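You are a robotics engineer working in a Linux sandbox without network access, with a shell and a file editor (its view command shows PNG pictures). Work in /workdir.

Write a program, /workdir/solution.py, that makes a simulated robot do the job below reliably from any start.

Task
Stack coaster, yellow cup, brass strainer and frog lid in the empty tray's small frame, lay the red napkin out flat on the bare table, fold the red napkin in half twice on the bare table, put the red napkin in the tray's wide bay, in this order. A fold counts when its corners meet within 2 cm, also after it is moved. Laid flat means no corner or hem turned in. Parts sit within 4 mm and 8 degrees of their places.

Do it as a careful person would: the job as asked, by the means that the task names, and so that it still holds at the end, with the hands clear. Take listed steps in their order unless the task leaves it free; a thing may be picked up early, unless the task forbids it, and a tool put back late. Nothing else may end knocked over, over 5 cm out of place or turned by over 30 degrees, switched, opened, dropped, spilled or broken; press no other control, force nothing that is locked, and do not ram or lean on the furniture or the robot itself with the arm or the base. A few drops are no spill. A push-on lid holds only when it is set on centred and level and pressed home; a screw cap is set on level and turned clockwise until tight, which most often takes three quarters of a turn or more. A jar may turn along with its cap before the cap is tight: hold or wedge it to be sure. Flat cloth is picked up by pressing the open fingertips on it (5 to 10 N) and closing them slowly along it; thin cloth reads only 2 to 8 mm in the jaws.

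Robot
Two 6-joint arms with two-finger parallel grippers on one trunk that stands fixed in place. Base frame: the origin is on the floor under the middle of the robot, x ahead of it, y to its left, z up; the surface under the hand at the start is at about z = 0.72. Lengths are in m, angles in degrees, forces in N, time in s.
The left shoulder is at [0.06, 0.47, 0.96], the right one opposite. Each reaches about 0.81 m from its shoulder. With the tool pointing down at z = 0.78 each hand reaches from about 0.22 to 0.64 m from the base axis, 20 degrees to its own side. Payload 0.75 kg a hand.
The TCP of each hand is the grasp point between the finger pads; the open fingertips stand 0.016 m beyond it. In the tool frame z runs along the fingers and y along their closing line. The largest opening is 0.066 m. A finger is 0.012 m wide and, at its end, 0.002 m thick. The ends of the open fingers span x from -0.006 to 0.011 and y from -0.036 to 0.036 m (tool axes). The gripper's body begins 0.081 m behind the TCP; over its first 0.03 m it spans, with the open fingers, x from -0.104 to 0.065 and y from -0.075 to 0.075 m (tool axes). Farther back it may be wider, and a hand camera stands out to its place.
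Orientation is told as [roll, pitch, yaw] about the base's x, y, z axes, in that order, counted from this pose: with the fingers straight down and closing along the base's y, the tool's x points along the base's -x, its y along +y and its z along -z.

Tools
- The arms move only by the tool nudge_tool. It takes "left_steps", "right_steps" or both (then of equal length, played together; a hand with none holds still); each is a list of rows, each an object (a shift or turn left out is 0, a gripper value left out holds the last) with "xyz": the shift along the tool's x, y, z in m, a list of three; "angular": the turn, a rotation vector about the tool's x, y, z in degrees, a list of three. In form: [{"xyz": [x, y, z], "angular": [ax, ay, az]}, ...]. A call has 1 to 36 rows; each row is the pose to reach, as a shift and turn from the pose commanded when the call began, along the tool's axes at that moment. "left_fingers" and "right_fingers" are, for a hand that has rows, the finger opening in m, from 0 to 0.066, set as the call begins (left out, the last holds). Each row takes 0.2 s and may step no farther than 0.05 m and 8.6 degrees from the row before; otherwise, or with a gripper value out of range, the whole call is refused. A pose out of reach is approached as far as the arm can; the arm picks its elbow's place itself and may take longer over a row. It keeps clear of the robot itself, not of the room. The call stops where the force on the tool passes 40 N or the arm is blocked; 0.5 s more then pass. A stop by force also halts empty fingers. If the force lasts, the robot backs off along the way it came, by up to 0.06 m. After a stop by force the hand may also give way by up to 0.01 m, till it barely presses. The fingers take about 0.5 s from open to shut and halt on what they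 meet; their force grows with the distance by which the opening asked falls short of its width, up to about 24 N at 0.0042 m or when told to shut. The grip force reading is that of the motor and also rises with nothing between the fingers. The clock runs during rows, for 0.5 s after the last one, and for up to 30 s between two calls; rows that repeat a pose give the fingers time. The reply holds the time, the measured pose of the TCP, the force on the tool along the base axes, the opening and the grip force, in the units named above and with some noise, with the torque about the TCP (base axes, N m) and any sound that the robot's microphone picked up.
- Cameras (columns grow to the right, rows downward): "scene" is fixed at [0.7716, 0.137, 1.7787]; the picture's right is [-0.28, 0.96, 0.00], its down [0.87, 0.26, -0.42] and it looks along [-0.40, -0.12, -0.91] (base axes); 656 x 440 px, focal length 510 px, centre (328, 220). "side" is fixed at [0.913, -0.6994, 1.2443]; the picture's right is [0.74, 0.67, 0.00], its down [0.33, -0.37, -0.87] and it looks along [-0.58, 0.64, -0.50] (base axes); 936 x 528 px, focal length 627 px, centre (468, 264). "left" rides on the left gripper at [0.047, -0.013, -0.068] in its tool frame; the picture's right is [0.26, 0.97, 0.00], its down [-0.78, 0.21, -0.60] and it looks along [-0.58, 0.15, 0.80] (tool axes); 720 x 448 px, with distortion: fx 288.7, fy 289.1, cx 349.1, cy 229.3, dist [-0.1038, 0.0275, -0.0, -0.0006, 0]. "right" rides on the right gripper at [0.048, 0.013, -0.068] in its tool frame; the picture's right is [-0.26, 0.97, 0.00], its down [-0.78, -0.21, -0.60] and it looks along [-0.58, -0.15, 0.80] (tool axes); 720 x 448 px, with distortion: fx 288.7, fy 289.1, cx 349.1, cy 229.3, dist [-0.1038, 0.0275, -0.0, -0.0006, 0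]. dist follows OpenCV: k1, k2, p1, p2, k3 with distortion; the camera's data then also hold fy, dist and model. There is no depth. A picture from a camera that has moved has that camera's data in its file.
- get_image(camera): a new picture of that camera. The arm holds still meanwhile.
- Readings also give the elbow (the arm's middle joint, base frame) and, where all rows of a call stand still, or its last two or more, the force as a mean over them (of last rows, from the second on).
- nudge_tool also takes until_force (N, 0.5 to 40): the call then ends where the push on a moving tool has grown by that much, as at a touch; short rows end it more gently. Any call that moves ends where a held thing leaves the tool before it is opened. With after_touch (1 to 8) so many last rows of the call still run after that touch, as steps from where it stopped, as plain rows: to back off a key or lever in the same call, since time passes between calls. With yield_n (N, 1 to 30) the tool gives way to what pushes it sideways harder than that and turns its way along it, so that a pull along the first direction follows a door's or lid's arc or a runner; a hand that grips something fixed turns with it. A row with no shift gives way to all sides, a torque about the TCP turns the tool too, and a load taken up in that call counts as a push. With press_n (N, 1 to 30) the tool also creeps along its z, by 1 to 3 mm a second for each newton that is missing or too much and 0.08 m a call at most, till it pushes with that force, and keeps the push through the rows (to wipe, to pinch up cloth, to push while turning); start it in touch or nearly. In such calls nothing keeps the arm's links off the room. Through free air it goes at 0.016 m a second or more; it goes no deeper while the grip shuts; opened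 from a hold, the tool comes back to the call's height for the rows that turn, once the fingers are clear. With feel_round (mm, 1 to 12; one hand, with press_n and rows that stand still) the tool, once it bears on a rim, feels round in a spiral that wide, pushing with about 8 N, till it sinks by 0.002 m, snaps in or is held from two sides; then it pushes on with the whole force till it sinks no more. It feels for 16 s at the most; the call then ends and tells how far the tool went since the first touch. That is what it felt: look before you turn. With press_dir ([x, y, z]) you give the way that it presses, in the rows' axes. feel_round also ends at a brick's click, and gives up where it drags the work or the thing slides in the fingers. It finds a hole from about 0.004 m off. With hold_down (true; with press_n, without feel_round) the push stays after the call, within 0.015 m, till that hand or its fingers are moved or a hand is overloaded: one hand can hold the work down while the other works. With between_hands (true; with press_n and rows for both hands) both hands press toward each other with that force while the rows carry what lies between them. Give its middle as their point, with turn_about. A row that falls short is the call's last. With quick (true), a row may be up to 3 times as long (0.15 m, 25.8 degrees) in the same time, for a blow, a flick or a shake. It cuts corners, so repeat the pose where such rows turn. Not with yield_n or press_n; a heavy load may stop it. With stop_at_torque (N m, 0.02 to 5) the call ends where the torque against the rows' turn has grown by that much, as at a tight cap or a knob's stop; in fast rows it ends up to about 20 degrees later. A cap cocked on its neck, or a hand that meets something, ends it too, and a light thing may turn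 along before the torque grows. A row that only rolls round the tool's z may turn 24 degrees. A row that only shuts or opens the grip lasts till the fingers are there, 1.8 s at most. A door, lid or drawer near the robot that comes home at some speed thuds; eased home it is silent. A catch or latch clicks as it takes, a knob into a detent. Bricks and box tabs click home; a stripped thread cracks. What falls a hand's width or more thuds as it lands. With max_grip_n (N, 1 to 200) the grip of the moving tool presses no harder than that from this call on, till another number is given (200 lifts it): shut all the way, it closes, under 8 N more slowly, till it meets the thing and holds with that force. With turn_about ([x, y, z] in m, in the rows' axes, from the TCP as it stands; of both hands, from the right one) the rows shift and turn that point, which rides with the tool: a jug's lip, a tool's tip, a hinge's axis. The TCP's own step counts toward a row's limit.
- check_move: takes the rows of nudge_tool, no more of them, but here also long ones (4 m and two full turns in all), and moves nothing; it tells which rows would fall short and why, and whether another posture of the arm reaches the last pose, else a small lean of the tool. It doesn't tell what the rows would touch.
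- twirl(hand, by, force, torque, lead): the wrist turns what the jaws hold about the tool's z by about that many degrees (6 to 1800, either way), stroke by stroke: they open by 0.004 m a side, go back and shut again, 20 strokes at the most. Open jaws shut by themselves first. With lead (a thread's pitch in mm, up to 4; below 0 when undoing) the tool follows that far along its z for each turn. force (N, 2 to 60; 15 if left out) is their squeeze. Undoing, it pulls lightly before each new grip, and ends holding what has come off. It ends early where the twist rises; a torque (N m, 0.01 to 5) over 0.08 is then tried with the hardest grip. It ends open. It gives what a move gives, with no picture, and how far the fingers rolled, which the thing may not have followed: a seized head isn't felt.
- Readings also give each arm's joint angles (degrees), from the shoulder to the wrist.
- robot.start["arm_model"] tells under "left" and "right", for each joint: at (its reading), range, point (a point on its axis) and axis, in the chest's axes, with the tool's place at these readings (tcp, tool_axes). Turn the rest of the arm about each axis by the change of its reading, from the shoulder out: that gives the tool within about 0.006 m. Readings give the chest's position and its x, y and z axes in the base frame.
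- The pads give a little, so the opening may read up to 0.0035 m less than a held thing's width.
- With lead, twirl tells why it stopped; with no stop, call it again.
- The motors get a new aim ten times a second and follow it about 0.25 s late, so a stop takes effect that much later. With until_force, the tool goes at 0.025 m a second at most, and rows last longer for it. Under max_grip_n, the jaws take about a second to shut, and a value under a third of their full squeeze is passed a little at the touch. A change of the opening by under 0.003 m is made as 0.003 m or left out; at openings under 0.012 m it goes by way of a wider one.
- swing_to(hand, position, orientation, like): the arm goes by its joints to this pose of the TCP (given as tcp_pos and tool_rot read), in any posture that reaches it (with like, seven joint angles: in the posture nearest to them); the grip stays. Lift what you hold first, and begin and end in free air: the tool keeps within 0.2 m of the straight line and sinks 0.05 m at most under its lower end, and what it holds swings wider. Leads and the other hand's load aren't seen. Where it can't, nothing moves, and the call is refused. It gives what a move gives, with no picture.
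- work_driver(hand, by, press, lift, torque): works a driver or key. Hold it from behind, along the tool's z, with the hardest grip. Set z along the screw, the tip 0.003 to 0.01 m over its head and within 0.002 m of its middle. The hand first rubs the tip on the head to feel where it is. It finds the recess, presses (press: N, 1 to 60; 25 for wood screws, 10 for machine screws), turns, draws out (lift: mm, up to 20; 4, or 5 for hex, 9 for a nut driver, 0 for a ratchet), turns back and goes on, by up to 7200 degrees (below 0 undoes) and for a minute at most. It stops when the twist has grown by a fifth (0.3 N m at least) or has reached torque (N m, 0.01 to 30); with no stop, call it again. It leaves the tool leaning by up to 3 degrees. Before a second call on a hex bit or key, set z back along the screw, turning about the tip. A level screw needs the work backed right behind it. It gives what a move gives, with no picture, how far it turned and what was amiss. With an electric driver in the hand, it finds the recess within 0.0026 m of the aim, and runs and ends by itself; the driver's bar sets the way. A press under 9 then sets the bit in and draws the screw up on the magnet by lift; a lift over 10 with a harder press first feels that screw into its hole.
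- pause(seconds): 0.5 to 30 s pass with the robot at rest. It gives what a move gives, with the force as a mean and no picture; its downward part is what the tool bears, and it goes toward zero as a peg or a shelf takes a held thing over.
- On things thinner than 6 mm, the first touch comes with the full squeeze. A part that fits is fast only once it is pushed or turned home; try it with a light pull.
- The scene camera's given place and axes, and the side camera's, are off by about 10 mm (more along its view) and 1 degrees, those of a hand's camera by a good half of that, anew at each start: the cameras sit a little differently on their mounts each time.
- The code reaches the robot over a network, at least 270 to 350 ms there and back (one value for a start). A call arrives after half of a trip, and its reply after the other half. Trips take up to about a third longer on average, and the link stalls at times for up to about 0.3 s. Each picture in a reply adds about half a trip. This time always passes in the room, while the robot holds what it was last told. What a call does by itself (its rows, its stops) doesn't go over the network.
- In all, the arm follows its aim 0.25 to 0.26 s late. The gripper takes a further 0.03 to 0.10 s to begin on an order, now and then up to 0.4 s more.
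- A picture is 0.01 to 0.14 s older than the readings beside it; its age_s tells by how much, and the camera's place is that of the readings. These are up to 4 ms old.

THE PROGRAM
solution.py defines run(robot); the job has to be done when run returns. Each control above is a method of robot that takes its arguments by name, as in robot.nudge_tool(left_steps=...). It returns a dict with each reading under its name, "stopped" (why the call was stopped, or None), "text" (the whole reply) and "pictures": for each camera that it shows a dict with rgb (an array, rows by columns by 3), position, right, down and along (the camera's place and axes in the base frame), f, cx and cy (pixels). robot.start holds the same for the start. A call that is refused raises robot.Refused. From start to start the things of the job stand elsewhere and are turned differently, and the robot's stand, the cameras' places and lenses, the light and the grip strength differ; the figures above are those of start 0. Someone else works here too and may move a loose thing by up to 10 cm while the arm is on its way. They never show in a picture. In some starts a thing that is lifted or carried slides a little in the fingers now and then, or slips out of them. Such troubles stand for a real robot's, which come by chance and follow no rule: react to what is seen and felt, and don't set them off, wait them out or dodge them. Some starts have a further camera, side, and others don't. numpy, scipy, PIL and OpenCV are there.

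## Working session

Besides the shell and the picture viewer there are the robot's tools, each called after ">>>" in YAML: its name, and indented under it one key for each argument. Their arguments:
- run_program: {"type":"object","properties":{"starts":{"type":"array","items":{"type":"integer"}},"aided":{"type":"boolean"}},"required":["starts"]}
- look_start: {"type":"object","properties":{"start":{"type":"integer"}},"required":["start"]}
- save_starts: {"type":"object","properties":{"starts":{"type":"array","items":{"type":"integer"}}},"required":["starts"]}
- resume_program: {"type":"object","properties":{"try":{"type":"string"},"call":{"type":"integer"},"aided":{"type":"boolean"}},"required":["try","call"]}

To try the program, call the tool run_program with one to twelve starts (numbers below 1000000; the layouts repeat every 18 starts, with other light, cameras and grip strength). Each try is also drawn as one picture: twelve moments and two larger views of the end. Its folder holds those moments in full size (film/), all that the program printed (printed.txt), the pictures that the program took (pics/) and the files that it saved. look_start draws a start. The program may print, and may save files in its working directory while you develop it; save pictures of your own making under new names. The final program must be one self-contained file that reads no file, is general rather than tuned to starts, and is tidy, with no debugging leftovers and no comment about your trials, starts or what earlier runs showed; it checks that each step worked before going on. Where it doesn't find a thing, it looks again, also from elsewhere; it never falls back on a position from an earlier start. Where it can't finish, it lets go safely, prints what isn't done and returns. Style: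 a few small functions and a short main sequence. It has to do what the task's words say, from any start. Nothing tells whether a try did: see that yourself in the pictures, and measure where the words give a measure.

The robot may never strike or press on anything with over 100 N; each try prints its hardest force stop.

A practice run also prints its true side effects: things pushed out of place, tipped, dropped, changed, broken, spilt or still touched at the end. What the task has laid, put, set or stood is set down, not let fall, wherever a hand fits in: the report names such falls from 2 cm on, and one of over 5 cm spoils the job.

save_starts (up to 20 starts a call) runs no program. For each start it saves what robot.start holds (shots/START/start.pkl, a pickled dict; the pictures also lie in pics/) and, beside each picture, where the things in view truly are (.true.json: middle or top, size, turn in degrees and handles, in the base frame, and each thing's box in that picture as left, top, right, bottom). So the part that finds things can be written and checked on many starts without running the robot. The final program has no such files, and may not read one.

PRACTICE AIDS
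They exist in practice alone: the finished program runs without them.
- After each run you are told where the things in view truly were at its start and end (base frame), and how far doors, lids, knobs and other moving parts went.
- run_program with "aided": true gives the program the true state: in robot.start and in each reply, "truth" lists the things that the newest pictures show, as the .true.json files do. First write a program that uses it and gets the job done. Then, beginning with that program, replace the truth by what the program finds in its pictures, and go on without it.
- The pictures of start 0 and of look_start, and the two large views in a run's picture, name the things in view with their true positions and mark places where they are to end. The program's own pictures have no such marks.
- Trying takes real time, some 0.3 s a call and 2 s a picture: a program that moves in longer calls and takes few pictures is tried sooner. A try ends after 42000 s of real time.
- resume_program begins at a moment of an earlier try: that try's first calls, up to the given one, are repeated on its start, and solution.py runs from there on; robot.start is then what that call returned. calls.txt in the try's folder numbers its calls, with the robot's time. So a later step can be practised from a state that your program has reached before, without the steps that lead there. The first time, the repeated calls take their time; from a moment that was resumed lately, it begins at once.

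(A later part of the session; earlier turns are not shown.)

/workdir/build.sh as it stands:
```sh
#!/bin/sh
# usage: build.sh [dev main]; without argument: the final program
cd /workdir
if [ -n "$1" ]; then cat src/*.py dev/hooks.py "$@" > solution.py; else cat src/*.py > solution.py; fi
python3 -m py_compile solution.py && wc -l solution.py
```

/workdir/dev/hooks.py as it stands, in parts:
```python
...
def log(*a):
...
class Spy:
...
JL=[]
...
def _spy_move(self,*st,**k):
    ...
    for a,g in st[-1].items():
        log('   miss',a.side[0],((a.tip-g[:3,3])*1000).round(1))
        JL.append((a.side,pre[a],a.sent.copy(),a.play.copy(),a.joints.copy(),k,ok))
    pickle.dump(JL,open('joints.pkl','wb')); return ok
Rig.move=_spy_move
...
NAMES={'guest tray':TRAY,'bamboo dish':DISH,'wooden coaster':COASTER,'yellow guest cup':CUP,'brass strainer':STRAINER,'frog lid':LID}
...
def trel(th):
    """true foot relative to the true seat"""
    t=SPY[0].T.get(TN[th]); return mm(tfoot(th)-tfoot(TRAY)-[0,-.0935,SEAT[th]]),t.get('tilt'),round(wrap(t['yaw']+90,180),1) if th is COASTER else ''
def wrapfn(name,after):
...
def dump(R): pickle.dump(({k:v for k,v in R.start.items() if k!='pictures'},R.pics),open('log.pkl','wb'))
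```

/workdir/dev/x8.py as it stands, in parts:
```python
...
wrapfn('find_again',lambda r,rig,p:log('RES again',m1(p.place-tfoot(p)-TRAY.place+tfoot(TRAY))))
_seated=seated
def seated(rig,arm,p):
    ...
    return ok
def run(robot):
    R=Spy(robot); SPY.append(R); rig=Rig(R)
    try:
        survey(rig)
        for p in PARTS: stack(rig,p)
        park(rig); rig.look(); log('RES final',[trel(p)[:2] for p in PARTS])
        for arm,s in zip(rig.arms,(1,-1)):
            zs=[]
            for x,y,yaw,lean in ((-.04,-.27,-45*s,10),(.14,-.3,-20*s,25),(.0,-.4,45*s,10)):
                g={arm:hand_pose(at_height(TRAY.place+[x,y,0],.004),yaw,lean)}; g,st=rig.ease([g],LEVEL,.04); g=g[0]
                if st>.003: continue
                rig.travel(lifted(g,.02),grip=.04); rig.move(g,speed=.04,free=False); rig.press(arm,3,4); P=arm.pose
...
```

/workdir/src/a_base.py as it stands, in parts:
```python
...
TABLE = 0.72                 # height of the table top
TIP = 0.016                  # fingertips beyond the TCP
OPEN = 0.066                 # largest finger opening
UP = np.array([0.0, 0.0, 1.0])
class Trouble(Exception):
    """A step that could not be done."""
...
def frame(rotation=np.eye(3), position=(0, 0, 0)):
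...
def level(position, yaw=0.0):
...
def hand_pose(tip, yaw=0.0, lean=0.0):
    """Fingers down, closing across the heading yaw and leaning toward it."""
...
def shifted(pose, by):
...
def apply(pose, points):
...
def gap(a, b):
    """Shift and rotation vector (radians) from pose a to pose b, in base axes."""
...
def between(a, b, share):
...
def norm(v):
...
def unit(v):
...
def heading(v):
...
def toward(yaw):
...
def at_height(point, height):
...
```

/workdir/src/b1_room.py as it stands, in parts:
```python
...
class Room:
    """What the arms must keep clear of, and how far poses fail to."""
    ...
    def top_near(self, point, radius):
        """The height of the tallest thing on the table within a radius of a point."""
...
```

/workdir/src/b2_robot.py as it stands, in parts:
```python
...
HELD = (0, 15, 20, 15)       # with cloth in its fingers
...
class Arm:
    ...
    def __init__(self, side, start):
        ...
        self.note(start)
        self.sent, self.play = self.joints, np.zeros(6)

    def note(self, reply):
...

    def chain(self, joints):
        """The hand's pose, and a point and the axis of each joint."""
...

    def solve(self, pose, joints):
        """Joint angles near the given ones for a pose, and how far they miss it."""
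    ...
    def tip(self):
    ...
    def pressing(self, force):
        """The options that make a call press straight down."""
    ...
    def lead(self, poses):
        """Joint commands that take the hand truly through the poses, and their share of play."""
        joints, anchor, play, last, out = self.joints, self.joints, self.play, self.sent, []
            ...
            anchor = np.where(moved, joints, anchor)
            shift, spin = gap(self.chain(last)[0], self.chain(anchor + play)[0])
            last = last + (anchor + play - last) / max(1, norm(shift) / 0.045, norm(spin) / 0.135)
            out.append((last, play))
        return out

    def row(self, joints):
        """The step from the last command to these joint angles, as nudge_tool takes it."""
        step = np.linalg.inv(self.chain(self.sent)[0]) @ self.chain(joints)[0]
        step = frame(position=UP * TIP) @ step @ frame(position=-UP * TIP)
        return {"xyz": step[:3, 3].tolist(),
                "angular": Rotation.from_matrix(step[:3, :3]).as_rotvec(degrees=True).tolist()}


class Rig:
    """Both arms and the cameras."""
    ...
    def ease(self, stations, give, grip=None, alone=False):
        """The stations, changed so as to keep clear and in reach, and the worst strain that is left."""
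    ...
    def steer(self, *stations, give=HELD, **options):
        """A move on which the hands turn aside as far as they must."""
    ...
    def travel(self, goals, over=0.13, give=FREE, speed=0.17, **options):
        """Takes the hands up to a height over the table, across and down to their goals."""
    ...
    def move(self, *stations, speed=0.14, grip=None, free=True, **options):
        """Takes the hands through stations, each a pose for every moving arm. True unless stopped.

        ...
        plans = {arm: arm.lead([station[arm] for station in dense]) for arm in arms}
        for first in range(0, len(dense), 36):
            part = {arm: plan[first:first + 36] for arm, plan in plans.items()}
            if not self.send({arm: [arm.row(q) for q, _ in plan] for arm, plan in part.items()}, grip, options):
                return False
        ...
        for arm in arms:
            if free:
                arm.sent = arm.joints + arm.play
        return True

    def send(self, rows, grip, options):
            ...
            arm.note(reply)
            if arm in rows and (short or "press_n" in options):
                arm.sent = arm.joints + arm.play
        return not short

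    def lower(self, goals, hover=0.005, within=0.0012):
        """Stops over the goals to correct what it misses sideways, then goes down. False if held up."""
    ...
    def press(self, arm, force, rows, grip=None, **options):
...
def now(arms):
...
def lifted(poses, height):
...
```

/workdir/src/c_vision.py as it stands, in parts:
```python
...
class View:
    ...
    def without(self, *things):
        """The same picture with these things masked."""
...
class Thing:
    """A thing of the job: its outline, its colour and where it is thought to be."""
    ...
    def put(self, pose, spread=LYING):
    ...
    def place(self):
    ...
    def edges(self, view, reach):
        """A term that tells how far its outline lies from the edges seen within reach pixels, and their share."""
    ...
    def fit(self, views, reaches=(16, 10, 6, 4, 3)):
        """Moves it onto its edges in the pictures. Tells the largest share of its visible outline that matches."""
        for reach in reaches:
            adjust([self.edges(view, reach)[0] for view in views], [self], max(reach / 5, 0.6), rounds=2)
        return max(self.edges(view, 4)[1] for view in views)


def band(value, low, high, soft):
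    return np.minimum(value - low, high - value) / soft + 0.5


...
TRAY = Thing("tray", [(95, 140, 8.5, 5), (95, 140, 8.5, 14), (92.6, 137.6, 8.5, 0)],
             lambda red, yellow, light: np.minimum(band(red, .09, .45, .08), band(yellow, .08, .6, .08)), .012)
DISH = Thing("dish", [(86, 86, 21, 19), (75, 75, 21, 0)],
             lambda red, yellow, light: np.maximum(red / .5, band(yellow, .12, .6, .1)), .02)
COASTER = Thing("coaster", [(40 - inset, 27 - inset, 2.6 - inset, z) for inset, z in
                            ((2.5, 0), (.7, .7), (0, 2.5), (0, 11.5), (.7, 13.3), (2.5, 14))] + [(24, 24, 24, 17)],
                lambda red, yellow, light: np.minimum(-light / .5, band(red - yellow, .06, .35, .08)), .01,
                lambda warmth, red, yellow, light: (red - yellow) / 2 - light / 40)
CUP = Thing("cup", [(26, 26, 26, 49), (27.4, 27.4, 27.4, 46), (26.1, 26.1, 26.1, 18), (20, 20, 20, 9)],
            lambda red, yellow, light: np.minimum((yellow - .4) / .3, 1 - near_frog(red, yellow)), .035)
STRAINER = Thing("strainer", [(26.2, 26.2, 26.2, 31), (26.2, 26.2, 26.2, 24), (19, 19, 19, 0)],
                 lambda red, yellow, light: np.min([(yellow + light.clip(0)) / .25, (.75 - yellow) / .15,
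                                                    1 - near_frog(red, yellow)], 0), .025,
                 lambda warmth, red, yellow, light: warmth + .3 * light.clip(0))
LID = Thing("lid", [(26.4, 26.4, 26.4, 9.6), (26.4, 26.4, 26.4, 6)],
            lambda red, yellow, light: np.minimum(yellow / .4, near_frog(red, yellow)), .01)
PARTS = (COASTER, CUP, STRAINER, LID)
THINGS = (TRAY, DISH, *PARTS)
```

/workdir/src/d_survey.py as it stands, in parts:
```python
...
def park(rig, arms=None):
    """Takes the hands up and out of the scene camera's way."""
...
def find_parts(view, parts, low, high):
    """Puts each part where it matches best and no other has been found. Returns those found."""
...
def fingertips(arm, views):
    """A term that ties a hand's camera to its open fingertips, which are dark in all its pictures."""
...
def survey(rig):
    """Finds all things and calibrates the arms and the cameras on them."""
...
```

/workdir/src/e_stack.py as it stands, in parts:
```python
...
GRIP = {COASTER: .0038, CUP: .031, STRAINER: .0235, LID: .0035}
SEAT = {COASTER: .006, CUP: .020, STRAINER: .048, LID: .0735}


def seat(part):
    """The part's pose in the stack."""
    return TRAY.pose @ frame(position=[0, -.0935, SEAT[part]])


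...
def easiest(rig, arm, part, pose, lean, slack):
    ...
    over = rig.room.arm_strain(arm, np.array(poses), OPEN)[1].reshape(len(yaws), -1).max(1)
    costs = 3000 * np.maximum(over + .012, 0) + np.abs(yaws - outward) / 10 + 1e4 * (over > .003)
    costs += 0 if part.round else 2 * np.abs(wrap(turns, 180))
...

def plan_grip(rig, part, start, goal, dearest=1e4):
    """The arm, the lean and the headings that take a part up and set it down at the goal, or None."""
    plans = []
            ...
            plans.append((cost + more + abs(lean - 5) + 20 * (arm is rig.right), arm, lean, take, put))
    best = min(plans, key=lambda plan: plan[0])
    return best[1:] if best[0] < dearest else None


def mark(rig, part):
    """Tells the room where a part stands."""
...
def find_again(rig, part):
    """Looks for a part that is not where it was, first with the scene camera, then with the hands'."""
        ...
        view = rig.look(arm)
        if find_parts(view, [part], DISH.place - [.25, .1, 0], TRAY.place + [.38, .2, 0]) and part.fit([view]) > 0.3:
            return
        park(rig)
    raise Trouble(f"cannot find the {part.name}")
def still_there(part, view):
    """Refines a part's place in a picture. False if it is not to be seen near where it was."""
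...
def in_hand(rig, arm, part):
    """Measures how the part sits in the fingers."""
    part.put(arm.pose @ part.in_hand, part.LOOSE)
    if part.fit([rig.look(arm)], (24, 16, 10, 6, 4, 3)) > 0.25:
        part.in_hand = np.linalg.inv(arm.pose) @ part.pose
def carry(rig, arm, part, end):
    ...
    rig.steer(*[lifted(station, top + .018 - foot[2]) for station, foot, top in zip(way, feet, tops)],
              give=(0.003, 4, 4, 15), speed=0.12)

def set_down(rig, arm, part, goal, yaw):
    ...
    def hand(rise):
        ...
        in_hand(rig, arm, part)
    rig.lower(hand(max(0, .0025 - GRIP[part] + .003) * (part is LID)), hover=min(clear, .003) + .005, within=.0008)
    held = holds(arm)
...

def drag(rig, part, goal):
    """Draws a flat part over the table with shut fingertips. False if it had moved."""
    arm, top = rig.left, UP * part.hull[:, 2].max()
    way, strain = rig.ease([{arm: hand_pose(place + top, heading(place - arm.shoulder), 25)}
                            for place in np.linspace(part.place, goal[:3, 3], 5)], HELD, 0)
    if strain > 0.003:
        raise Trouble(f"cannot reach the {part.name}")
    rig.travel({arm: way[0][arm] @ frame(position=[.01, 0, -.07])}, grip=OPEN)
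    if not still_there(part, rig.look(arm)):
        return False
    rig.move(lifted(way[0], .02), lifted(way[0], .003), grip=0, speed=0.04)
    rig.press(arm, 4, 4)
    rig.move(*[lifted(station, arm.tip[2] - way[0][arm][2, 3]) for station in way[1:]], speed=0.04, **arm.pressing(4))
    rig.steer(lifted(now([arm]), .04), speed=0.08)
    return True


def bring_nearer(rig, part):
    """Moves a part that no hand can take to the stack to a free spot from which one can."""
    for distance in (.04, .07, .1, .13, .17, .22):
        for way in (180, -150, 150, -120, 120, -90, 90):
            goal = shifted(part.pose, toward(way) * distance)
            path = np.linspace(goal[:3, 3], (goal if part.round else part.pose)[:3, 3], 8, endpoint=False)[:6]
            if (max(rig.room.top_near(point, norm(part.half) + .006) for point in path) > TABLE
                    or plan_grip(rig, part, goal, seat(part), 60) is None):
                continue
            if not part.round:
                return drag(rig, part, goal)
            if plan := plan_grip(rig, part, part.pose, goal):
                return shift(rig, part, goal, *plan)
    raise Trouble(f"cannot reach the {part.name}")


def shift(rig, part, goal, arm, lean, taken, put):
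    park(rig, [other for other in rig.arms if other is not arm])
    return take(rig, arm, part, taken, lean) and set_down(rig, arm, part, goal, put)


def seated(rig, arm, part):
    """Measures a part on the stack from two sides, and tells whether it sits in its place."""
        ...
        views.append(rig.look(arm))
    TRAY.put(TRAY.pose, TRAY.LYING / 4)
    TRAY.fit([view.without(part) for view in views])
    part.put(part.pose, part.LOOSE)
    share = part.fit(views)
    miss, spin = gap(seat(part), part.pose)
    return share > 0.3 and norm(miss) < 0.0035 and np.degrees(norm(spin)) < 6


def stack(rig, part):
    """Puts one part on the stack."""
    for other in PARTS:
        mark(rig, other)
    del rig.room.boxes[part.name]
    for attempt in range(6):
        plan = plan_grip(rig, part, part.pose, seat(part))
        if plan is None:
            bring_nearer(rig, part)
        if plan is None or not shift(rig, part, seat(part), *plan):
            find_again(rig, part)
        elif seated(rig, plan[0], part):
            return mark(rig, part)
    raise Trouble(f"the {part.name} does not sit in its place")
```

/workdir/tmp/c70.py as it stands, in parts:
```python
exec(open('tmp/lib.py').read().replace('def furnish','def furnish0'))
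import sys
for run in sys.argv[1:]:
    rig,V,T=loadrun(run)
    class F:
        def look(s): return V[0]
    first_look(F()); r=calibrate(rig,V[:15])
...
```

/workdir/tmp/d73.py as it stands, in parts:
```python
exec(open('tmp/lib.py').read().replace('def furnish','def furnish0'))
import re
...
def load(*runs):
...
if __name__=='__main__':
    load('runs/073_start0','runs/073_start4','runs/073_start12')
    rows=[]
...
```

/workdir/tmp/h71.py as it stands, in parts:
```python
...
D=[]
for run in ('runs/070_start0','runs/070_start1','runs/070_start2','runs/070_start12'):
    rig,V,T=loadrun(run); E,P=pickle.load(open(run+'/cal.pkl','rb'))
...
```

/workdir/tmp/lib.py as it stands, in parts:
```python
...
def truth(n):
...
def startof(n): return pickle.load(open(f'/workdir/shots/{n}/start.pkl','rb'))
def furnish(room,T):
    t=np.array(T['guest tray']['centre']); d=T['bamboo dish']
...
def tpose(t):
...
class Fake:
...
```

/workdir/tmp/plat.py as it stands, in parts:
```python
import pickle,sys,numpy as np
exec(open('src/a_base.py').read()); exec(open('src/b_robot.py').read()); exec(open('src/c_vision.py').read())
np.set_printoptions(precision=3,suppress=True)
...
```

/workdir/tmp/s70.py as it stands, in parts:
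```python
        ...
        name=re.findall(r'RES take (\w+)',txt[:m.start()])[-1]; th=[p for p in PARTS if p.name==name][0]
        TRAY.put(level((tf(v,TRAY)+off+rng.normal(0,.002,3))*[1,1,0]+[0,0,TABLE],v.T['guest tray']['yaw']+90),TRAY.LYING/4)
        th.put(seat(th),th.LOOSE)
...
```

View /workdir/tmp/v.png

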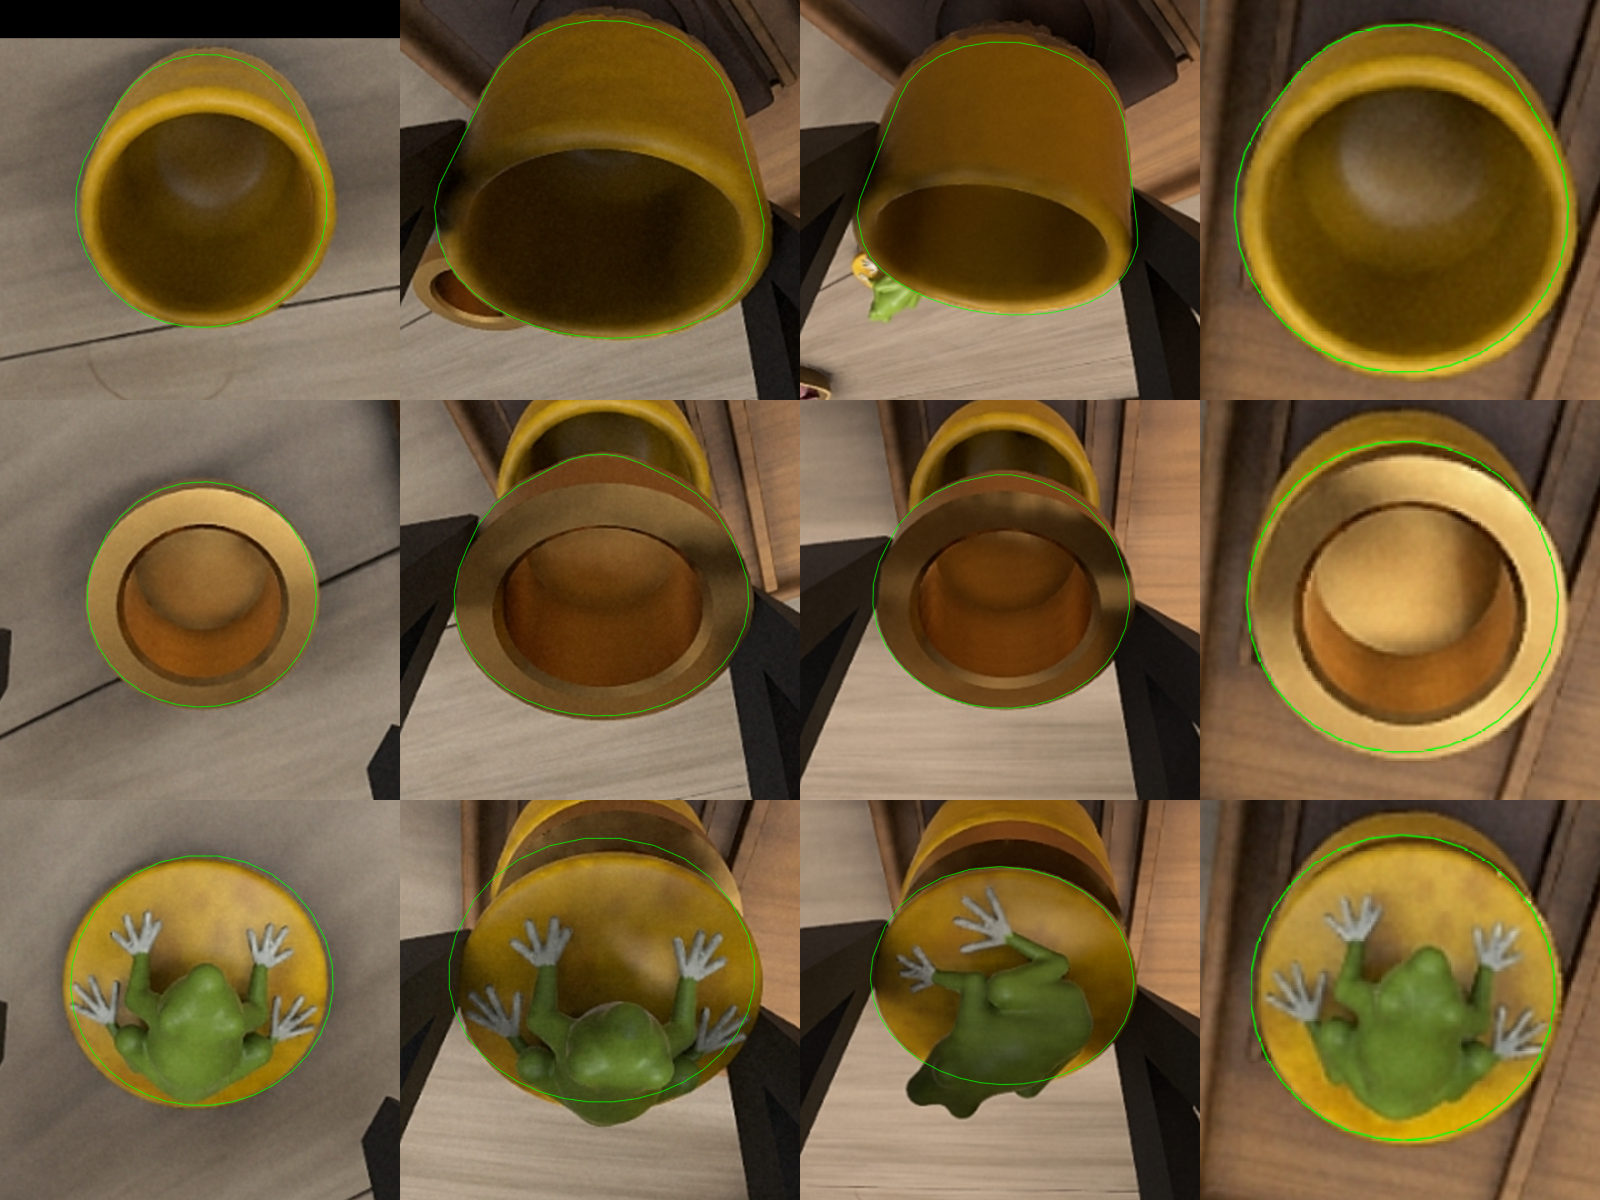

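```bash
cd /workdir && cat > tmp/cup.py <<'E'
__name__='x'; exec(open('tmp/d73.py').read())
load('runs/073_start0','runs/073_start4','runs/073_start12','runs/070_start12')
Z=[50,48,45,20,14,4]
def model(p,con): return Thing('c',[(r,r,r,z) for r,z in zip(p,Z)],None,.035,con)
S=[d for d in D if d[0] is CUP and d[4]<=1]
def cost(m):
    c=0
    for _,k,vs,pose,t in S:
        m.put(pose,np.array([.001,.001,.0005,.005,.005,0])); m.fit(vs,(8,5)); 
        for v in vs:
            r=m.edges(v,5)[0][0](); c+=np.mean(np.log1p(r**2))
        c+=np.sum((m.error[:3]/.0015)**2)*.1
    return c/len(S)
nm=sys.argv[1]; con=dict(warm=lambda w,r,y,l:w,yel=lambda w,r,y,l:y/3)[nm]
p=np.array([24,26.5,27.4,26.3,24.5,21.]); best=cost(model(p,con))
for step in (1,1,.5,.25):
    for i in range(6):
        for s in (step,-step):
            q=p.copy(); q[i]+=s; c=cost(model(q,con))
            if c<best: p,best=q,c; break
print(nm,p,best,trial(CUP,model(p,con)))
E
python3 tmp/cup.py warm & python3 tmp/cup.py yel; wait
cat > tmp/se.py <<'E'
__name__='x'; exec(open('tmp/d73.py').read())
load('runs/073_start0','runs/073_start4','runs/073_start12')
for th in PARTS:
    print(th.name,trial(th,th,('seated',),spread=np.array([.003,.003,.0005,.005,.005,.03]),reaches=(8,5,3)))
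E
python3 tmp/se.py
```

```text
warm [26.2 27.8 27.4 27.3 25.5 20. ] 0.6345524367451889 inhand n7 [-0.2  0.5 -0.1  0.4 -0.3  7.9] sd [0.7 0.5 0.5 0.4 0.5]
    there n10 [-0.1  0.4 -0.5  0.2  0.2  9.9] sd [0.9 1.2 0.6 0.5 0.5]
    seated n3 [-0.4  0.3  1.3 -0.4 -0.6  9.2] sd [0.2 0.9 0.2 0.3 1. ]
yel [26.  27.5 27.4 27.3 25.5 18.5] 0.7964897954537628 inhand n7 [ 0.1 -0.1 -1.1  0.3  0.4  7.8] sd [0.8 0.7 1.1 0.6 0.7]
    there n10 [ 0.5  0.2 -1.1  0.2  0.1  9.3] sd [1.1 1.1 0.9 0.5 0.5]
    seated n3 [ 1.5 -0.8 -7.6 -1.2 -2.1  6.7] sd [0.1 0.4 0.  0.2 0.5]
coaster seated n3 [-0.5  0.7  0.4 -0.  -0.   8.4] sd [0.5 0.4 0.9 0.  0. ]
cup seated n3 [-0.8  1.2  0.6  0.   0.   6.5] sd [0.5 0.4 1.1 0.  0. ]
strainer seated n3 [-0.2  0.1  0.3  0.  -0.   4.9] sd [0.  0.5 0.9 0.  0. ]
lid seated n4 [-0.2  0.2  0.7  0.  -0.   8.4] sd [0.7 0.5 0.6 0.  0. ]
```

```bash
cd /workdir && python3 - <<'E'
s=open('src/c_vision.py').read()
s=s.replace('''CUP = Thing("cup", [(26, 26, 26, 49), (27.4, 27.4, 27.4, 46), (26.1, 26.1, 26.1, 18), (20, 20, 20, 9)],''','''CUP = Thing("cup", turned((26.2, 50), (27.6, 48), (27.3, 20), (25.5, 14), (20, 4)),''')
s=s.replace('''[(26.2, 26.2, 26.2, 31), (26.2, 26.2, 26.2, 24), (19, 19, 19, 0)],''','''turned((26.2, 31.5), (26.2, 24), (19, 0)),''')
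s=s.replace('''[(26.4, 26.4, 26.4, 9.6), (26.4, 26.4, 26.4, 6)],''','''turned((26.4, 9.6), (26.4, 6)),''')
s=s.replace("+ [(24, 24, 24, 17)],","+ turned((24, 17)),")
s=s.replace('''def band(value''','''def turned(*profile):
    """The sections of a round thing from its radii and heights."""
    return [(radius, radius, radius, height) for radius, height in profile]


def band(value''')
open('src/c_vision.py','w').write(s)
E
(python3 tmp/c70.py runs/073_start0 runs/073_start4 runs/070_start0 & python3 tmp/c70.py runs/073_start12 runs/070_start1 runs/070_start2 runs/070_start12; wait) >/dev/null
cat > tmp/se.py <<'E'
__name__='x'; exec(open('tmp/d73.py').read())
load('runs/073_start0','runs/073_start4','runs/073_start12','runs/070_start0','runs/070_start1','runs/070_start2','runs/070_start12')
for th in PARTS:
  for t,k,vs,pose,tilt in D:
    if t is not th or k!='seated': continue
    v=vs[-1]; TRAY.put(level(tf(v,TRAY)+pose[:3,3]-tf(v,th),v.T['guest tray']['yaw']+90),TRAY.LYING/4); th.put(pose); TRAY.fit([u.without(th) for u in vs])
    true=(tf(v,th)-tf(v,TRAY)-[0,-.094,SEAT[th]])*1000; goal=TRAY.pose@frame(position=[0,-.094,SEAT[th]]); o=[]
    for sp,re_ in ((np.array([.003,.003,.001,.005,.005,.03]),(8,5,3)),(th.LOOSE*[1,1,.5,1,1,1],(8,5,3))):
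        th.put(goal,sp); s=th.fit(vs,re_); o+=[round(s,2),round(min(th.edges(u,4)[1] for u in vs),2),th.error[:3]*1000,np.degrees(th.error[3:])]
    R=[]
    for d in [(0,0)]+[toward(a)[:2]*r for a in range(0,360,60) for r in (.007,.015)]:
        th.put(shifted(goal,[*d,0]),th.LOOSE); th.fit(vs); R.append((np.mean([th.edges(u,4)[1] for u in vs]),th.pose))
    s,P=max(R,key=lambda r:r[0])
    print(th.name,true,tilt,'|',*o,'|',round(s,2),(P[:3,3]-goal[:3,3])*1000)
E
python3 tmp/se.py
```

```text
coaster [ 1. -1.  0.] 0 | 0.88 0.69 [ 0.5 -0.3  1.1] [-0. -0.  0.] 0.83 0.67 [ 0.3 -0.3  1.4] [-1.5 -0.4 -0.3] | 0.77 [ 0.2 -0.5  1.9]
coaster [1. 0. 0.] 0 | 0.79 0.79 [-0.3  0.1  1.2] [-0.  -0.   0.6] 0.88 0.79 [-0.3  0.1  1.5] [-0.4 -0.3  0.6] | 0.85 [-0.3  0.2  1.7]
coaster [ 0.  -1.   1.5] 4 | 0.85 0.46 [-0.9  0.3  1.4] [-0.   0.  -1.4] 0.92 0.52 [-1.2  0.   3. ] [-1.6  1.6 -1.7] | 0.74 [-1.3 -0.3  3.9]
coaster [ 0. -2.  0.] 0 | 0.9 0.44 [-0.8  0.   1.4] [-0.  -0.   0.2] 0.94 0.52 [-0.8 -0.2  1.9] [-2.3 -1.8  0. ] | 0.82 [-0.9 -0.3  2.6]
coaster [-2.  1.  0.] 0 | 0.89 0.88 [-1.2  0.8  0.5] [0.  0.  0.3] 0.92 0.85 [-1.3  0.9  0.8] [0.1 0.8 0.2] | 0.92 [-1.4  0.9  0.9]
coaster [7.  2.  2.5] 3 | 0.56 0.38 [-0.8  0.9  0.8] [-0.  -0.  -0.2] 0.5 0.38 [-0.6  1.2  2. ] [ 0.4 -2.3  0.4] | 0.9 [7.6 1.6 3.6]
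coaster [4.  1.  2.5] 3 | 0.58 0.4 [-1.2  0.4  0.6] [-0.  -0.  -0.4] 0.71 0.35 [-1.1  0.4  1.7] [-0.7 -1.6 -0.3] | 0.78 [5.  0.3 3.4]
coaster [19.  6.  4.] 0 | 0.4 0.13 [-0.7  0.8 -1.1] [0.  0.  0.4] 0.54 0.52 [-1.   0.5 -4.3] [ 2.2  0.9 -0.3] | 0.81 [20.1  5.8  5.3]
coaster [-2.  -4.   3.5] 4 | 0.54 0.33 [-2.7 -0.7 -0.1] [-0.   0.   0.3] 0.54 0.33 [-2.7 -0.8 -0.1] [-0.8  0.6  0.2] | 0.42 [-4.1 -0.9  2.1]
coaster [2.  2.  2.5] 3 | 0.67 0.38 [-0.7  0.6  0.4] [ 0.1 -0.1 -2.6] 0.65 0.54 [-0.8  1.   0.6] [ 3.5 -2.2 -1.7] | 0.67 [-1.2  1.6  1.9]
coaster [ 1. -1.  0.] 0 | 0.94 0.73 [-0.8 -0.6  0.9] [-0.  -0.1 -0.7] 0.92 0.75 [-0.6 -0.6  1. ] [-0.6 -0.9 -0.5] | 0.84 [-0.7 -0.5  1.2]
coaster [-3. -1.  0.] 0 | 0.94 0.74 [-1.5 -0.6  0.6] [-0.   0.   0.2] 0.9 0.79 [-1.6 -0.7  0.9] [-0.5  1.   0.2] | 0.84 [-1.6 -0.7  0.9]
coaster [ 5. -8.  4.] 0 | 0.44 0.28 [-0.9  0.2 -0.6] [-0.   0.   0.3] 0.42 0.37 [-0.9  0.4 -1.6] [-0.  -0.1  0.4] | 0.77 [ 7.3 -7.8  4.8]
coaster [0. 1. 0.] 0 | 0.87 0.87 [-1.   1.1  0.1] [-0.  -0.   0.4] 1.0 0.89 [-1.   1.1  0. ] [-0.4 -0.2  0.3] | 0.95 [-1.   1.1  0.1]
coaster [17.  -2.   2.5] 3 | 0.52 0.19 [-0.2  0.1  0.1] [ 0.  -0.   0.1] 0.54 0.27 [ 0.2  0.1 -0.1] [ 0.3 -4.7 -0.3] | 0.77 [16.2 -0.7  3.3]
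coaster [-17.    2.    2.5] 3 | 0.7 0.25 [0.1 0.7 1. ] [-0.  -0.  -0.7] 0.73 0.44 [0.6 0.9 2. ] [-0.  -4.1 -0.4] | 0.78 [11.9 -2.7  3.2]
coaster [-1.  0.  0.] 0 | 0.94 0.81 [-1.1 -0.   1.1] [0.  0.  0.2] 0.98 0.81 [-1.3  0.1  1.7] [0.9 1.2 0.2] | 0.91 [-1.3  0.1  1.7]
coaster [9.  0.  2.5] 3 | 0.58 0.42 [-1.5  0.5  0.7] [-0.  -0.  -0.1] 0.71 0.5 [-1.   0.4  1.7] [-1.2 -4.2  0.4] | 0.86 [ 9.5 -0.1  3.9]
cup [ 0. -2.  0.] 0 | 0.96 0.81 [-0.2 -0.4  1.3] [0. 0. 0.] 0.96 0.83 [-0.6 -0.3  1.5] [0.  0.5 0. ] | 0.9 [-0.6 -0.3  1.6]
cup [ 1. -2.  0.] 0 | 0.9 0.85 [-0.1 -1.6  1.3] [-0.  -0.1  0. ] 0.9 0.67 [ 1.  -1.8  0.3] [-0.4 -1.9  0. ] | 0.96 [ 0.8 -1.7  2.1]
cup [ 0. -1.  0.] 0 | 0.88 0.77 [-0.8 -0.8  1.5] [-0.  -0.1  0. ] 0.9 0.88 [-0.  -1.1  2.2] [-0.8 -1.4  0. ] | 0.91 [-0.2 -1.1  2.5]
cup [-1.  2.  4.] 6 | 0.75 0.52 [-0.3  0.2  0.2] [-0. -0.  0.] 0.73 0.6 [-1.1 -1.3  0.7] [-2.2  1.3  0. ] | 0.88 [-1.1  1.3  6.7]
cup [1. 0. 2.] 3 | 0.77 0.33 [ 0.5 -1.   0.5] [-0.1 -0.1  0. ] 0.81 0.52 [ 2.6 -1.4  1.3] [-1.1 -3.3  0. ] | 0.79 [ 3.4 -0.7  3.1]
cup [-3.  2.  2.] 8 | 0.6 0.52 [-2.   0.3  2. ] [0.1 0.  0. ] 0.88 0.88 [-3.8  3.2  3.9] [4.3 2.3 0. ] | 0.91 [-4.3  3.3  4.5]
strainer [-1.  0.  0.] 0 | 0.58 0.33 [-0.8  0.9  0.7] [-0.  0.  0.] 0.54 0.27 [-1.   1.3  1.2] [ 0.5 -0.5  0. ] | 0.44 [-3.2  4.5 -8.2]
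strainer [0. 0. 0.] 0 | 0.56 0.52 [-0.5 -0.5  0.4] [0. 0. 0.] 0.54 0.48 [-0.8 -0.3  0.7] [0.2 0.6 0. ] | 0.53 [ -2.1   2.1 -10.7]
strainer [-1.  0.  0.] 0 | 0.44 0.38 [-1.9 -0.4  1. ] [ 0. -0.  0.] 0.52 0.48 [-1.4  0.3  2.2] [ 0.6 -2.7  0. ] | 0.48 [-3.7 -2.2 -6.1]
strainer [-1.  0.  2.] 8 | 0.58 0.5 [-0.3 -0.4  1.7] [ 0. -0.  0.] 0.62 0.54 [-1.1  0.   3.4] [0.8 0.5 0. ] | 0.53 [-6.5  2.6 -3.2]
lid [-2.  -1.   0.5] 0 | 0.9 0.77 [-2.1 -0.2  1.8] [ 0. -0.  0.] 0.92 0.9 [-2.2  0.1  2.6] [ 2.  -0.3  0. ] | 0.93 [-2.4  0.2  3. ]
lid [ 0.  -3.   0.5] 0 | 0.83 0.81 [-0.4 -1.9  1.5] [0. 0. 0.] 0.92 0.88 [-1.  -1.7  3. ] [1.7 3.2 0. ] | 0.91 [-1.  -1.6  3.2]
lid [2.  0.  0.5] 0 | 0.9 0.83 [ 1.4 -0.2  1.4] [0. 0. 0.] 0.94 0.88 [1.  0.1 2.4] [2.3 1.6 0. ] | 0.9 [1.  0.1 2.6]
lid [-1.   0.   0.5] 0 | 0.88 0.88 [-1.7  1.2  2.5] [-0. -0.  0.] 0.92 0.88 [-2.   1.3  3.6] [0.1 0.3 0. ] | 0.9 [-2.2  1.3  4. ]
```

```bash
cd /workdir && python3 - <<'E'
s=open('src/b2_robot.py').read()
s=s.replace("        self.sent, self.play = self.joints, np.zeros(6)\n","        self.play = np.zeros(6)\n        self.take_stock()\n")
s=s.replace('''    def chain(self, joints):''','''    def take_stock(self):
        """Counts what the hand has missed so far as done, so that the next move makes up for it."""
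        self.sent = self.chain(self.joints + self.play)[0]

    def chain(self, joints):''')
s=s.replace('''            shift, spin = gap(self.chain(last)[0], self.chain(anchor + play)[0])
            last = last + (anchor + play - last) / max(1, norm(shift) / 0.045, norm(spin) / 0.135)
''','''            command = self.chain(anchor + play)[0]
            shift, spin = gap(last, command)
            last = between(last, command, 1 / max(1, norm(shift) / 0.046, norm(spin) / 0.11))
''')
s=s.replace('"""Joint commands that take the hand truly through the poses, and their share of play."""','"""Commands that take the hand truly through the poses, each with the joints\' share of play."""')
s=s.replace('''    def row(self, joints):
        """The step from the last command to these joint angles, as nudge_tool takes it."""
        step = np.linalg.inv(self.chain(self.sent)[0]) @ self.chain(joints)[0]
        step = frame(position=UP * TIP) @ step @ frame(position=-UP * TIP)
''','''    def row(self, command):
        """The step from the last command to this one, as nudge_tool takes it."""
        step = frame(position=UP * TIP) @ np.linalg.inv(self.sent) @ command @ frame(position=-UP * TIP)
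''')
s=s.replace('''        for first in range(0, len(dense), 36):
            part = {arm: plan[first:first + 36] for arm, plan in plans.items()}
            if not self.send({arm: [arm.row(q) for q, _ in plan] for arm, plan in part.items()}, grip, options):''','''        for first in range(0, len(dense), 27):
            part = {arm: plan[first:first + 27] for arm, plan in plans.items()}
            if not self.send({arm: [arm.row(pose) for pose, _ in plan] for arm, plan in part.items()}, grip, options):''')
s=s.replace('''            if free:
                arm.sent = arm.joints + arm.play''','''            if free:
                arm.take_stock()''')
s=s.replace('''"press_n" in options):
                arm.sent = arm.joints + arm.play''','''"press_n" in options):
                arm.take_stock()''')
open('src/b2_robot.py','w').write(s)
s=open('dev/hooks.py').read()
s=s.replace("""        JL.append((a.side,pre[a],a.sent.copy(),a.play.copy(),a.joints.copy(),k,ok))
    pickle.dump(JL,open('joints.pkl','wb')); return ok""","    return ok")
open('dev/hooks.py','w').write(s)
E
grep -n "refused\|ease\|^#4[0-9]" runs/073_start2/dev.txt | tail -6 | cut -c1-200
cat > tmp/pl.py <<'E'
exec(open('tmp/lib.py').read().replace('def furnish','def furnish0'))
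rng=np.random.default_rng(int(sys.argv[1])); import time
def setup(n):
    T=truth(n); rig=Rig(Fake(startof(n)))
    for k,th in NAMES.items(): th.put(tpose(T[k]))
    room=rig.room; room.put("tray", TRAY.place + UP * .008, [*TRAY.half, .008], TRAY.yaw); room.put("dish", DISH.place + UP * .011, [*DISH.half, .011], DISH.yaw)
    room.put('crate',at_height(TRAY.place+[.144+.2,.031+.2,0],.155),np.array([.2,.2,.155])+.003)
    for a,s in zip(rig.arms,(1,-1)): a.joints=a.solve(hand_pose([.16,.22*s,.97],-70*s),a.joints)[0]
    for p in PARTS: mark(rig,p)
    return rig
class Got(Exception): pass
def look(self,arm=None): raise Got()
def nop(self,*a,**k): return True
Rig.look=look; Rig.move=nop
for n in range(int(sys.argv[1]),18,2):
    out=[]
    for k in range(6):
        rig=setup(n); del rig.room.boxes['coaster']; P=COASTER.pose
        while k:
            COASTER.put(shifted(P,toward(rng.uniform(0,360))*rng.uniform(.03,.1)))
            if rig.room.top_near(COASTER.place,.055)==TABLE and COASTER.place[0]<TRAY.place[0]+.305: break
        t0=time.time()
        if plan_grip(rig,COASTER,COASTER.pose,seat(COASTER)): out.append('.'); continue
        try: bring_nearer(rig,COASTER)
        except Got: out.append(f'drag{time.time()-t0:.0f}s')
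        except Trouble as e: out.append(f'FAIL{(COASTER.place-TRAY.place)[:2].round(2)}{COASTER.yaw:.0f} {str(e)[:9]}')
    print(n,*out)
E
python3 tmp/pl.py 0 & python3 tmp/pl.py 1; wait
```

```text
75:   ease 0.2 ['hd-41 t35>-41']
87:#40 t=94.9 rt=95 3 {} l:[0.656, 0.2692, 0.7536][2.0, -33.7, -45.4] F[11.6, -2.9, -7.9] w0.053  
90:   ease 0.1 ['hd-42 t36>-48']
91:#41 t=98.9 rt=101 15 {} l:[0.4856, 0.2779, 0.7755][-2.4, -36.2, -44.2] F[6.4, -1.7, -7.5] w0.053  
93:RES set_down Trouble a move was refused (row 8 steps farther than a row can; nothing moved)
94:RES Trouble a move was refused (row 8 steps farther than a row can; nothing moved)
1 . . . . . FAIL[ 0.25 -0.03]9 cannot re
3 . drag1s drag0s drag0s drag0s .
5 . . . . . .
0 . . drag0s drag0s drag0s drag0s
2 drag1s FAIL[ 0.3  -0.06]142 cannot re . . drag0s drag0s
4 . . . . . .
6 drag0s drag0s . . . FAIL[ 0.28 -0.03]-14 cannot re
8 . . drag1s . . .
10 drag1s . . . . FAIL[ 0.25 -0.13]-22 cannot re
12 . FAIL[ 0.21 -0.09]-122 cannot re FAIL[ 0.18 -0.1 ]-122 cannot re FAIL[ 0.24 -0.05]-122 cannot re drag1s drag1s
14 . . . . . .
16 . . . . drag0s drag0sTraceback (most recent call last):
  File "/workdir/tmp/pl.py", line 18, in <module>
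    rig=setup(n); del rig.room.boxes['coaster']; P=COASTER.pose
  File "/workdir/tmp/pl.py", line 5, in setup
    for k,th in NAMES.items(): th.put(tpose(T[k]))
                                            ~^^^
KeyError: 'guest tray'
```

```bash
cd /workdir && python3 - <<'E'
s=open('src/e_stack.py').read()
s=s.replace("[0, -.0935, SEAT[part]]","[0, -.094, SEAT[part]]")
s=s.replace('''def plan_grip(rig, part, start, goal, dearest=1e4):
    """The arm, the lean and the headings that take a part up and set it down at the goal, or None."""''','''def plan_grip(rig, part, start, goal):
    """The cost, arm, lean and headings of the best grip to take a part up and set it down at the goal."""''')
s=s.replace("1e4 * (over > .003)","NO_WAY * (over > .003)")
s=s.replace('''    best = min(plans, key=lambda plan: plan[0])
    return best[1:] if best[0] < dearest else None
''','''    return min(plans, key=lambda plan: plan[0])
''')
s=s.replace("SEAT = {COASTER: .006, CUP: .020, STRAINER: .048, LID: .0735}\n","""SEAT = {COASTER: .006, CUP: .020, STRAINER: .048, LID: .0735}
# How much of a part's outline shows clearly when it sits in its place.
CLEARLY = {COASTER: .64, CUP: .72, STRAINER: .35, LID: .65}
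NO_WAY = 1e4
""")
s=s.replace("give=(0.003, 4, 4, 15), speed=0.12)","give=(0.003, 10, 10, 5), speed=0.12)")
a=s.index("def drag("); b=s.index("def shift(")
s=s[:a]+'''def drag(rig, part, goal):
    """Draws a flat part over the table with shut fingertips."""
    arm = rig.left
    touch = unit(at_height(arm.shoulder - part.place, -TABLE)) * .01 + UP * part.hull[:, 2].max()
    way, strain = rig.ease([{arm: hand_pose(place + touch, heading(place - arm.shoulder), 25)}
                            for place in np.linspace(part.place, goal[:3, 3], 5)], HELD, 0)
    if strain > Room.MARGIN:
        raise Trouble(f"cannot reach the {part.name}")
    rig.travel({arm: way[0][arm] @ frame(position=[.01, 0, -.07])}, grip=OPEN)
    if still_there(part, rig.look(arm)):
        rig.move(lifted(way[0], .02), lifted(way[0], .003), grip=0, speed=0.04)
        rig.press(arm, 4, 4)
        rig.move(*[lifted(station, arm.tip[2] - way[0][arm][2, 3]) for station in way[1:]], speed=0.04, **arm.pressing(4))
        rig.steer(lifted(now([arm]), .04), speed=0.08)


def bring_nearer(rig, part):
    """Moves a part that no hand can take to the stack to a free spot from which one can."""
    options = []
    for way in range(90, 300, 30):
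        for distance in np.arange(.025, .23, .025):
            goal = shifted(part.pose, toward(way) * distance)
            if max(rig.room.top_near(point, .012) for point in apply(goal, part.hull[4::9])) == TABLE:
                cost = plan_grip(rig, part, goal, seat(part))[0] + 200 * distance
                options.append((cost + (plan_grip(rig, part, part.pose, goal)[0] if part.round else 0), goal))
            elif not part.round:
                break
    cost, goal = min(options, key=lambda option: option[0], default=(NO_WAY, None))
    if cost >= NO_WAY:
        raise Trouble(f"cannot reach the {part.name}")
    if part.round:
        shift(rig, part, goal, *plan_grip(rig, part, part.pose, goal)[1:])
    else:
        drag(rig, part, goal)


'''+s[b:]
a=s.index("    TRAY.put(TRAY.pose, TRAY.LYING / 4)")
s=s[:a]+'''    TRAY.put(TRAY.pose, TRAY.LYING / 4)
    TRAY.fit([view.without(part) for view in views])
    part.put(seat(part), np.array([.003, .003, .001, .005, .005, .03]))
    if part.fit(views, (8, 5, 3)) > CLEARLY[part] and norm(part.error[:2]) < .003 and abs(part.error[5]) < .02:
        return True
    guesses = []
    for by in [0 * UP] + [toward(way) * far for way in range(0, 360, 60) for far in (.007, .015)]:
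        part.put(shifted(seat(part), by), part.LOOSE * [1, 1, .3, 1, 1, 1])
        guesses.append((part.fit(views), part.pose))
    part.put(max(guesses, key=lambda guess: guess[0])[1])
    return False


def stack(rig, part):
    """Puts one part on the stack."""
    for other in PARTS:
        mark(rig, other)
    del rig.room.boxes[part.name]
    for attempt in range(8):
        cost, *plan = plan_grip(rig, part, part.pose, seat(part))
        if cost >= NO_WAY:
            bring_nearer(rig, part)
        if cost >= NO_WAY or not shift(rig, part, seat(part), *plan):
            find_again(rig, part)
        elif seated(rig, plan[0], part):
            return mark(rig, part)
    raise Trouble(f"the {part.name} does not sit in its place")
'''
s=s.replace('''    part.put(arm.pose @ part.in_hand, part.LOOSE)
''','''    part.put(arm.pose @ part.in_hand, part.LOOSE * (1 if part.round else np.array([1, .3, 1, .2, 1, .3])))
''')
s=s.replace("rig.lower(hand(max(0, .0025 - GRIP[part] + .003) * (part is LID)),","rig.lower(hand(.002 * (part is LID)),")
s=s.replace('''        if find_parts(view, [part], DISH.place - [.25, .1, 0], TRAY.place + [.38, .2, 0]) and part.fit([view]) > 0.3:
            return
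''','''        if find_parts(view, [part], DISH.place - [.25, .1, 0], TRAY.place + [.38, .2, 0]):
            part.put(shifted(part.pose, UP * .007 * (rig.room.top_near(part.place, 0) > TABLE)))
            if part.fit([view]) > 0.3:
                return
''')
open('src/e_stack.py','w').write(s)
s=open('src/c_vision.py').read()
s=s.replace("Tells the largest share of its visible outline that matches.","Tells the share of its visible outline that matches.")
s=s.replace("return max(self.edges(view, 4)[1] for view in views)","return np.mean([self.edges(view, 4)[1] for view in views])")
open('src/c_vision.py','w').write(s)
s=open('tmp/pl.py').read()
s=s.replace("if plan_grip(rig,COASTER,COASTER.pose,seat(COASTER)):","if plan_grip(rig,COASTER,COASTER.pose,seat(COASTER))[0]<NO_WAY:")
s=s.replace("    for k,th in NAMES.items(): th.put(tpose(T[k]))","""    if 'guest tray' not in T: T['guest tray']={'centre':np.array(T["tray's wide bay"].get('centre',T["tray's wide bay"].get('top')))-[0,.044,0],'yaw':-90}
    for k,th in NAMES.items(): th.put(tpose(T[k]))""").replace("    out=[]\n","    out=[]\n    try: setup(n)\n    except Exception as e: print(n,'skip',e); continue\n")
open('tmp/pl.py','w').write(s)
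E
python3 tmp/pl.py 0 > tmp/o0.txt & python3 tmp/pl.py 1 >tmp/o1.txt; wait; cat tmp/o0.txt tmp/o1.txt
```

```text
0 . . drag1s drag1s drag1s drag1s
2 drag1s drag2s . . drag1s drag0s
4 . . . . . .
6 drag1s drag1s . . . drag2s
8 . . drag2s . . .
10 drag1s . . . . drag1s
12 . drag1s drag0s drag1s drag1s drag1s
14 . . . . . .
16 . . . . drag2s drag1s
1 . . . . . drag1s
3 . FAIL[ 0.26 -0.03]56 cannot re drag1s drag1s drag1s .
5 . . . . . .
7 . . . . . .
9 drag2s drag2s drag2s drag2s drag2s drag2s
11 . . . . . .
13 . . . . . .
15 drag1s . drag1s drag2s drag2s drag2s
17 . . . . . .
```

```bash
cd /workdir && python3 - <<'E'
s=open('dev/x8.py').read()
a=s.index("_seated=seated"); 
s=s[:a]+'''def run(robot):
    R=Spy(robot); SPY.append(R); rig=Rig(R)
    try:
        survey(rig)
        for p in PARTS: stack(rig,p)
        park(rig); rig.look(); log('RES final',[trel(p)[:2] for p in PARTS])
        pickle.dump(([a.error for a in (*rig.arms,rig.stand)],[th.pose for th in THINGS],rig.room.boxes,[a.wood for a in (*rig.arms,rig.stand)],R.start['arm_model'],R.n),open('state.pkl','wb'))
    except Trouble as e: log('RES Trouble',e)
    except Exception: log('RES Error',traceback.format_exc()[-600:])
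    dump(R)
'''
open('dev/x8.py','w').write(s)
s=open('dev/hooks.py').read().replace("-.0935,SEAT","-.094,SEAT"); open('dev/hooks.py','w').write(s)
E
./build.sh dev/x8.py; cp -r src bak/src_074
```

```text
1194 solution.py
```

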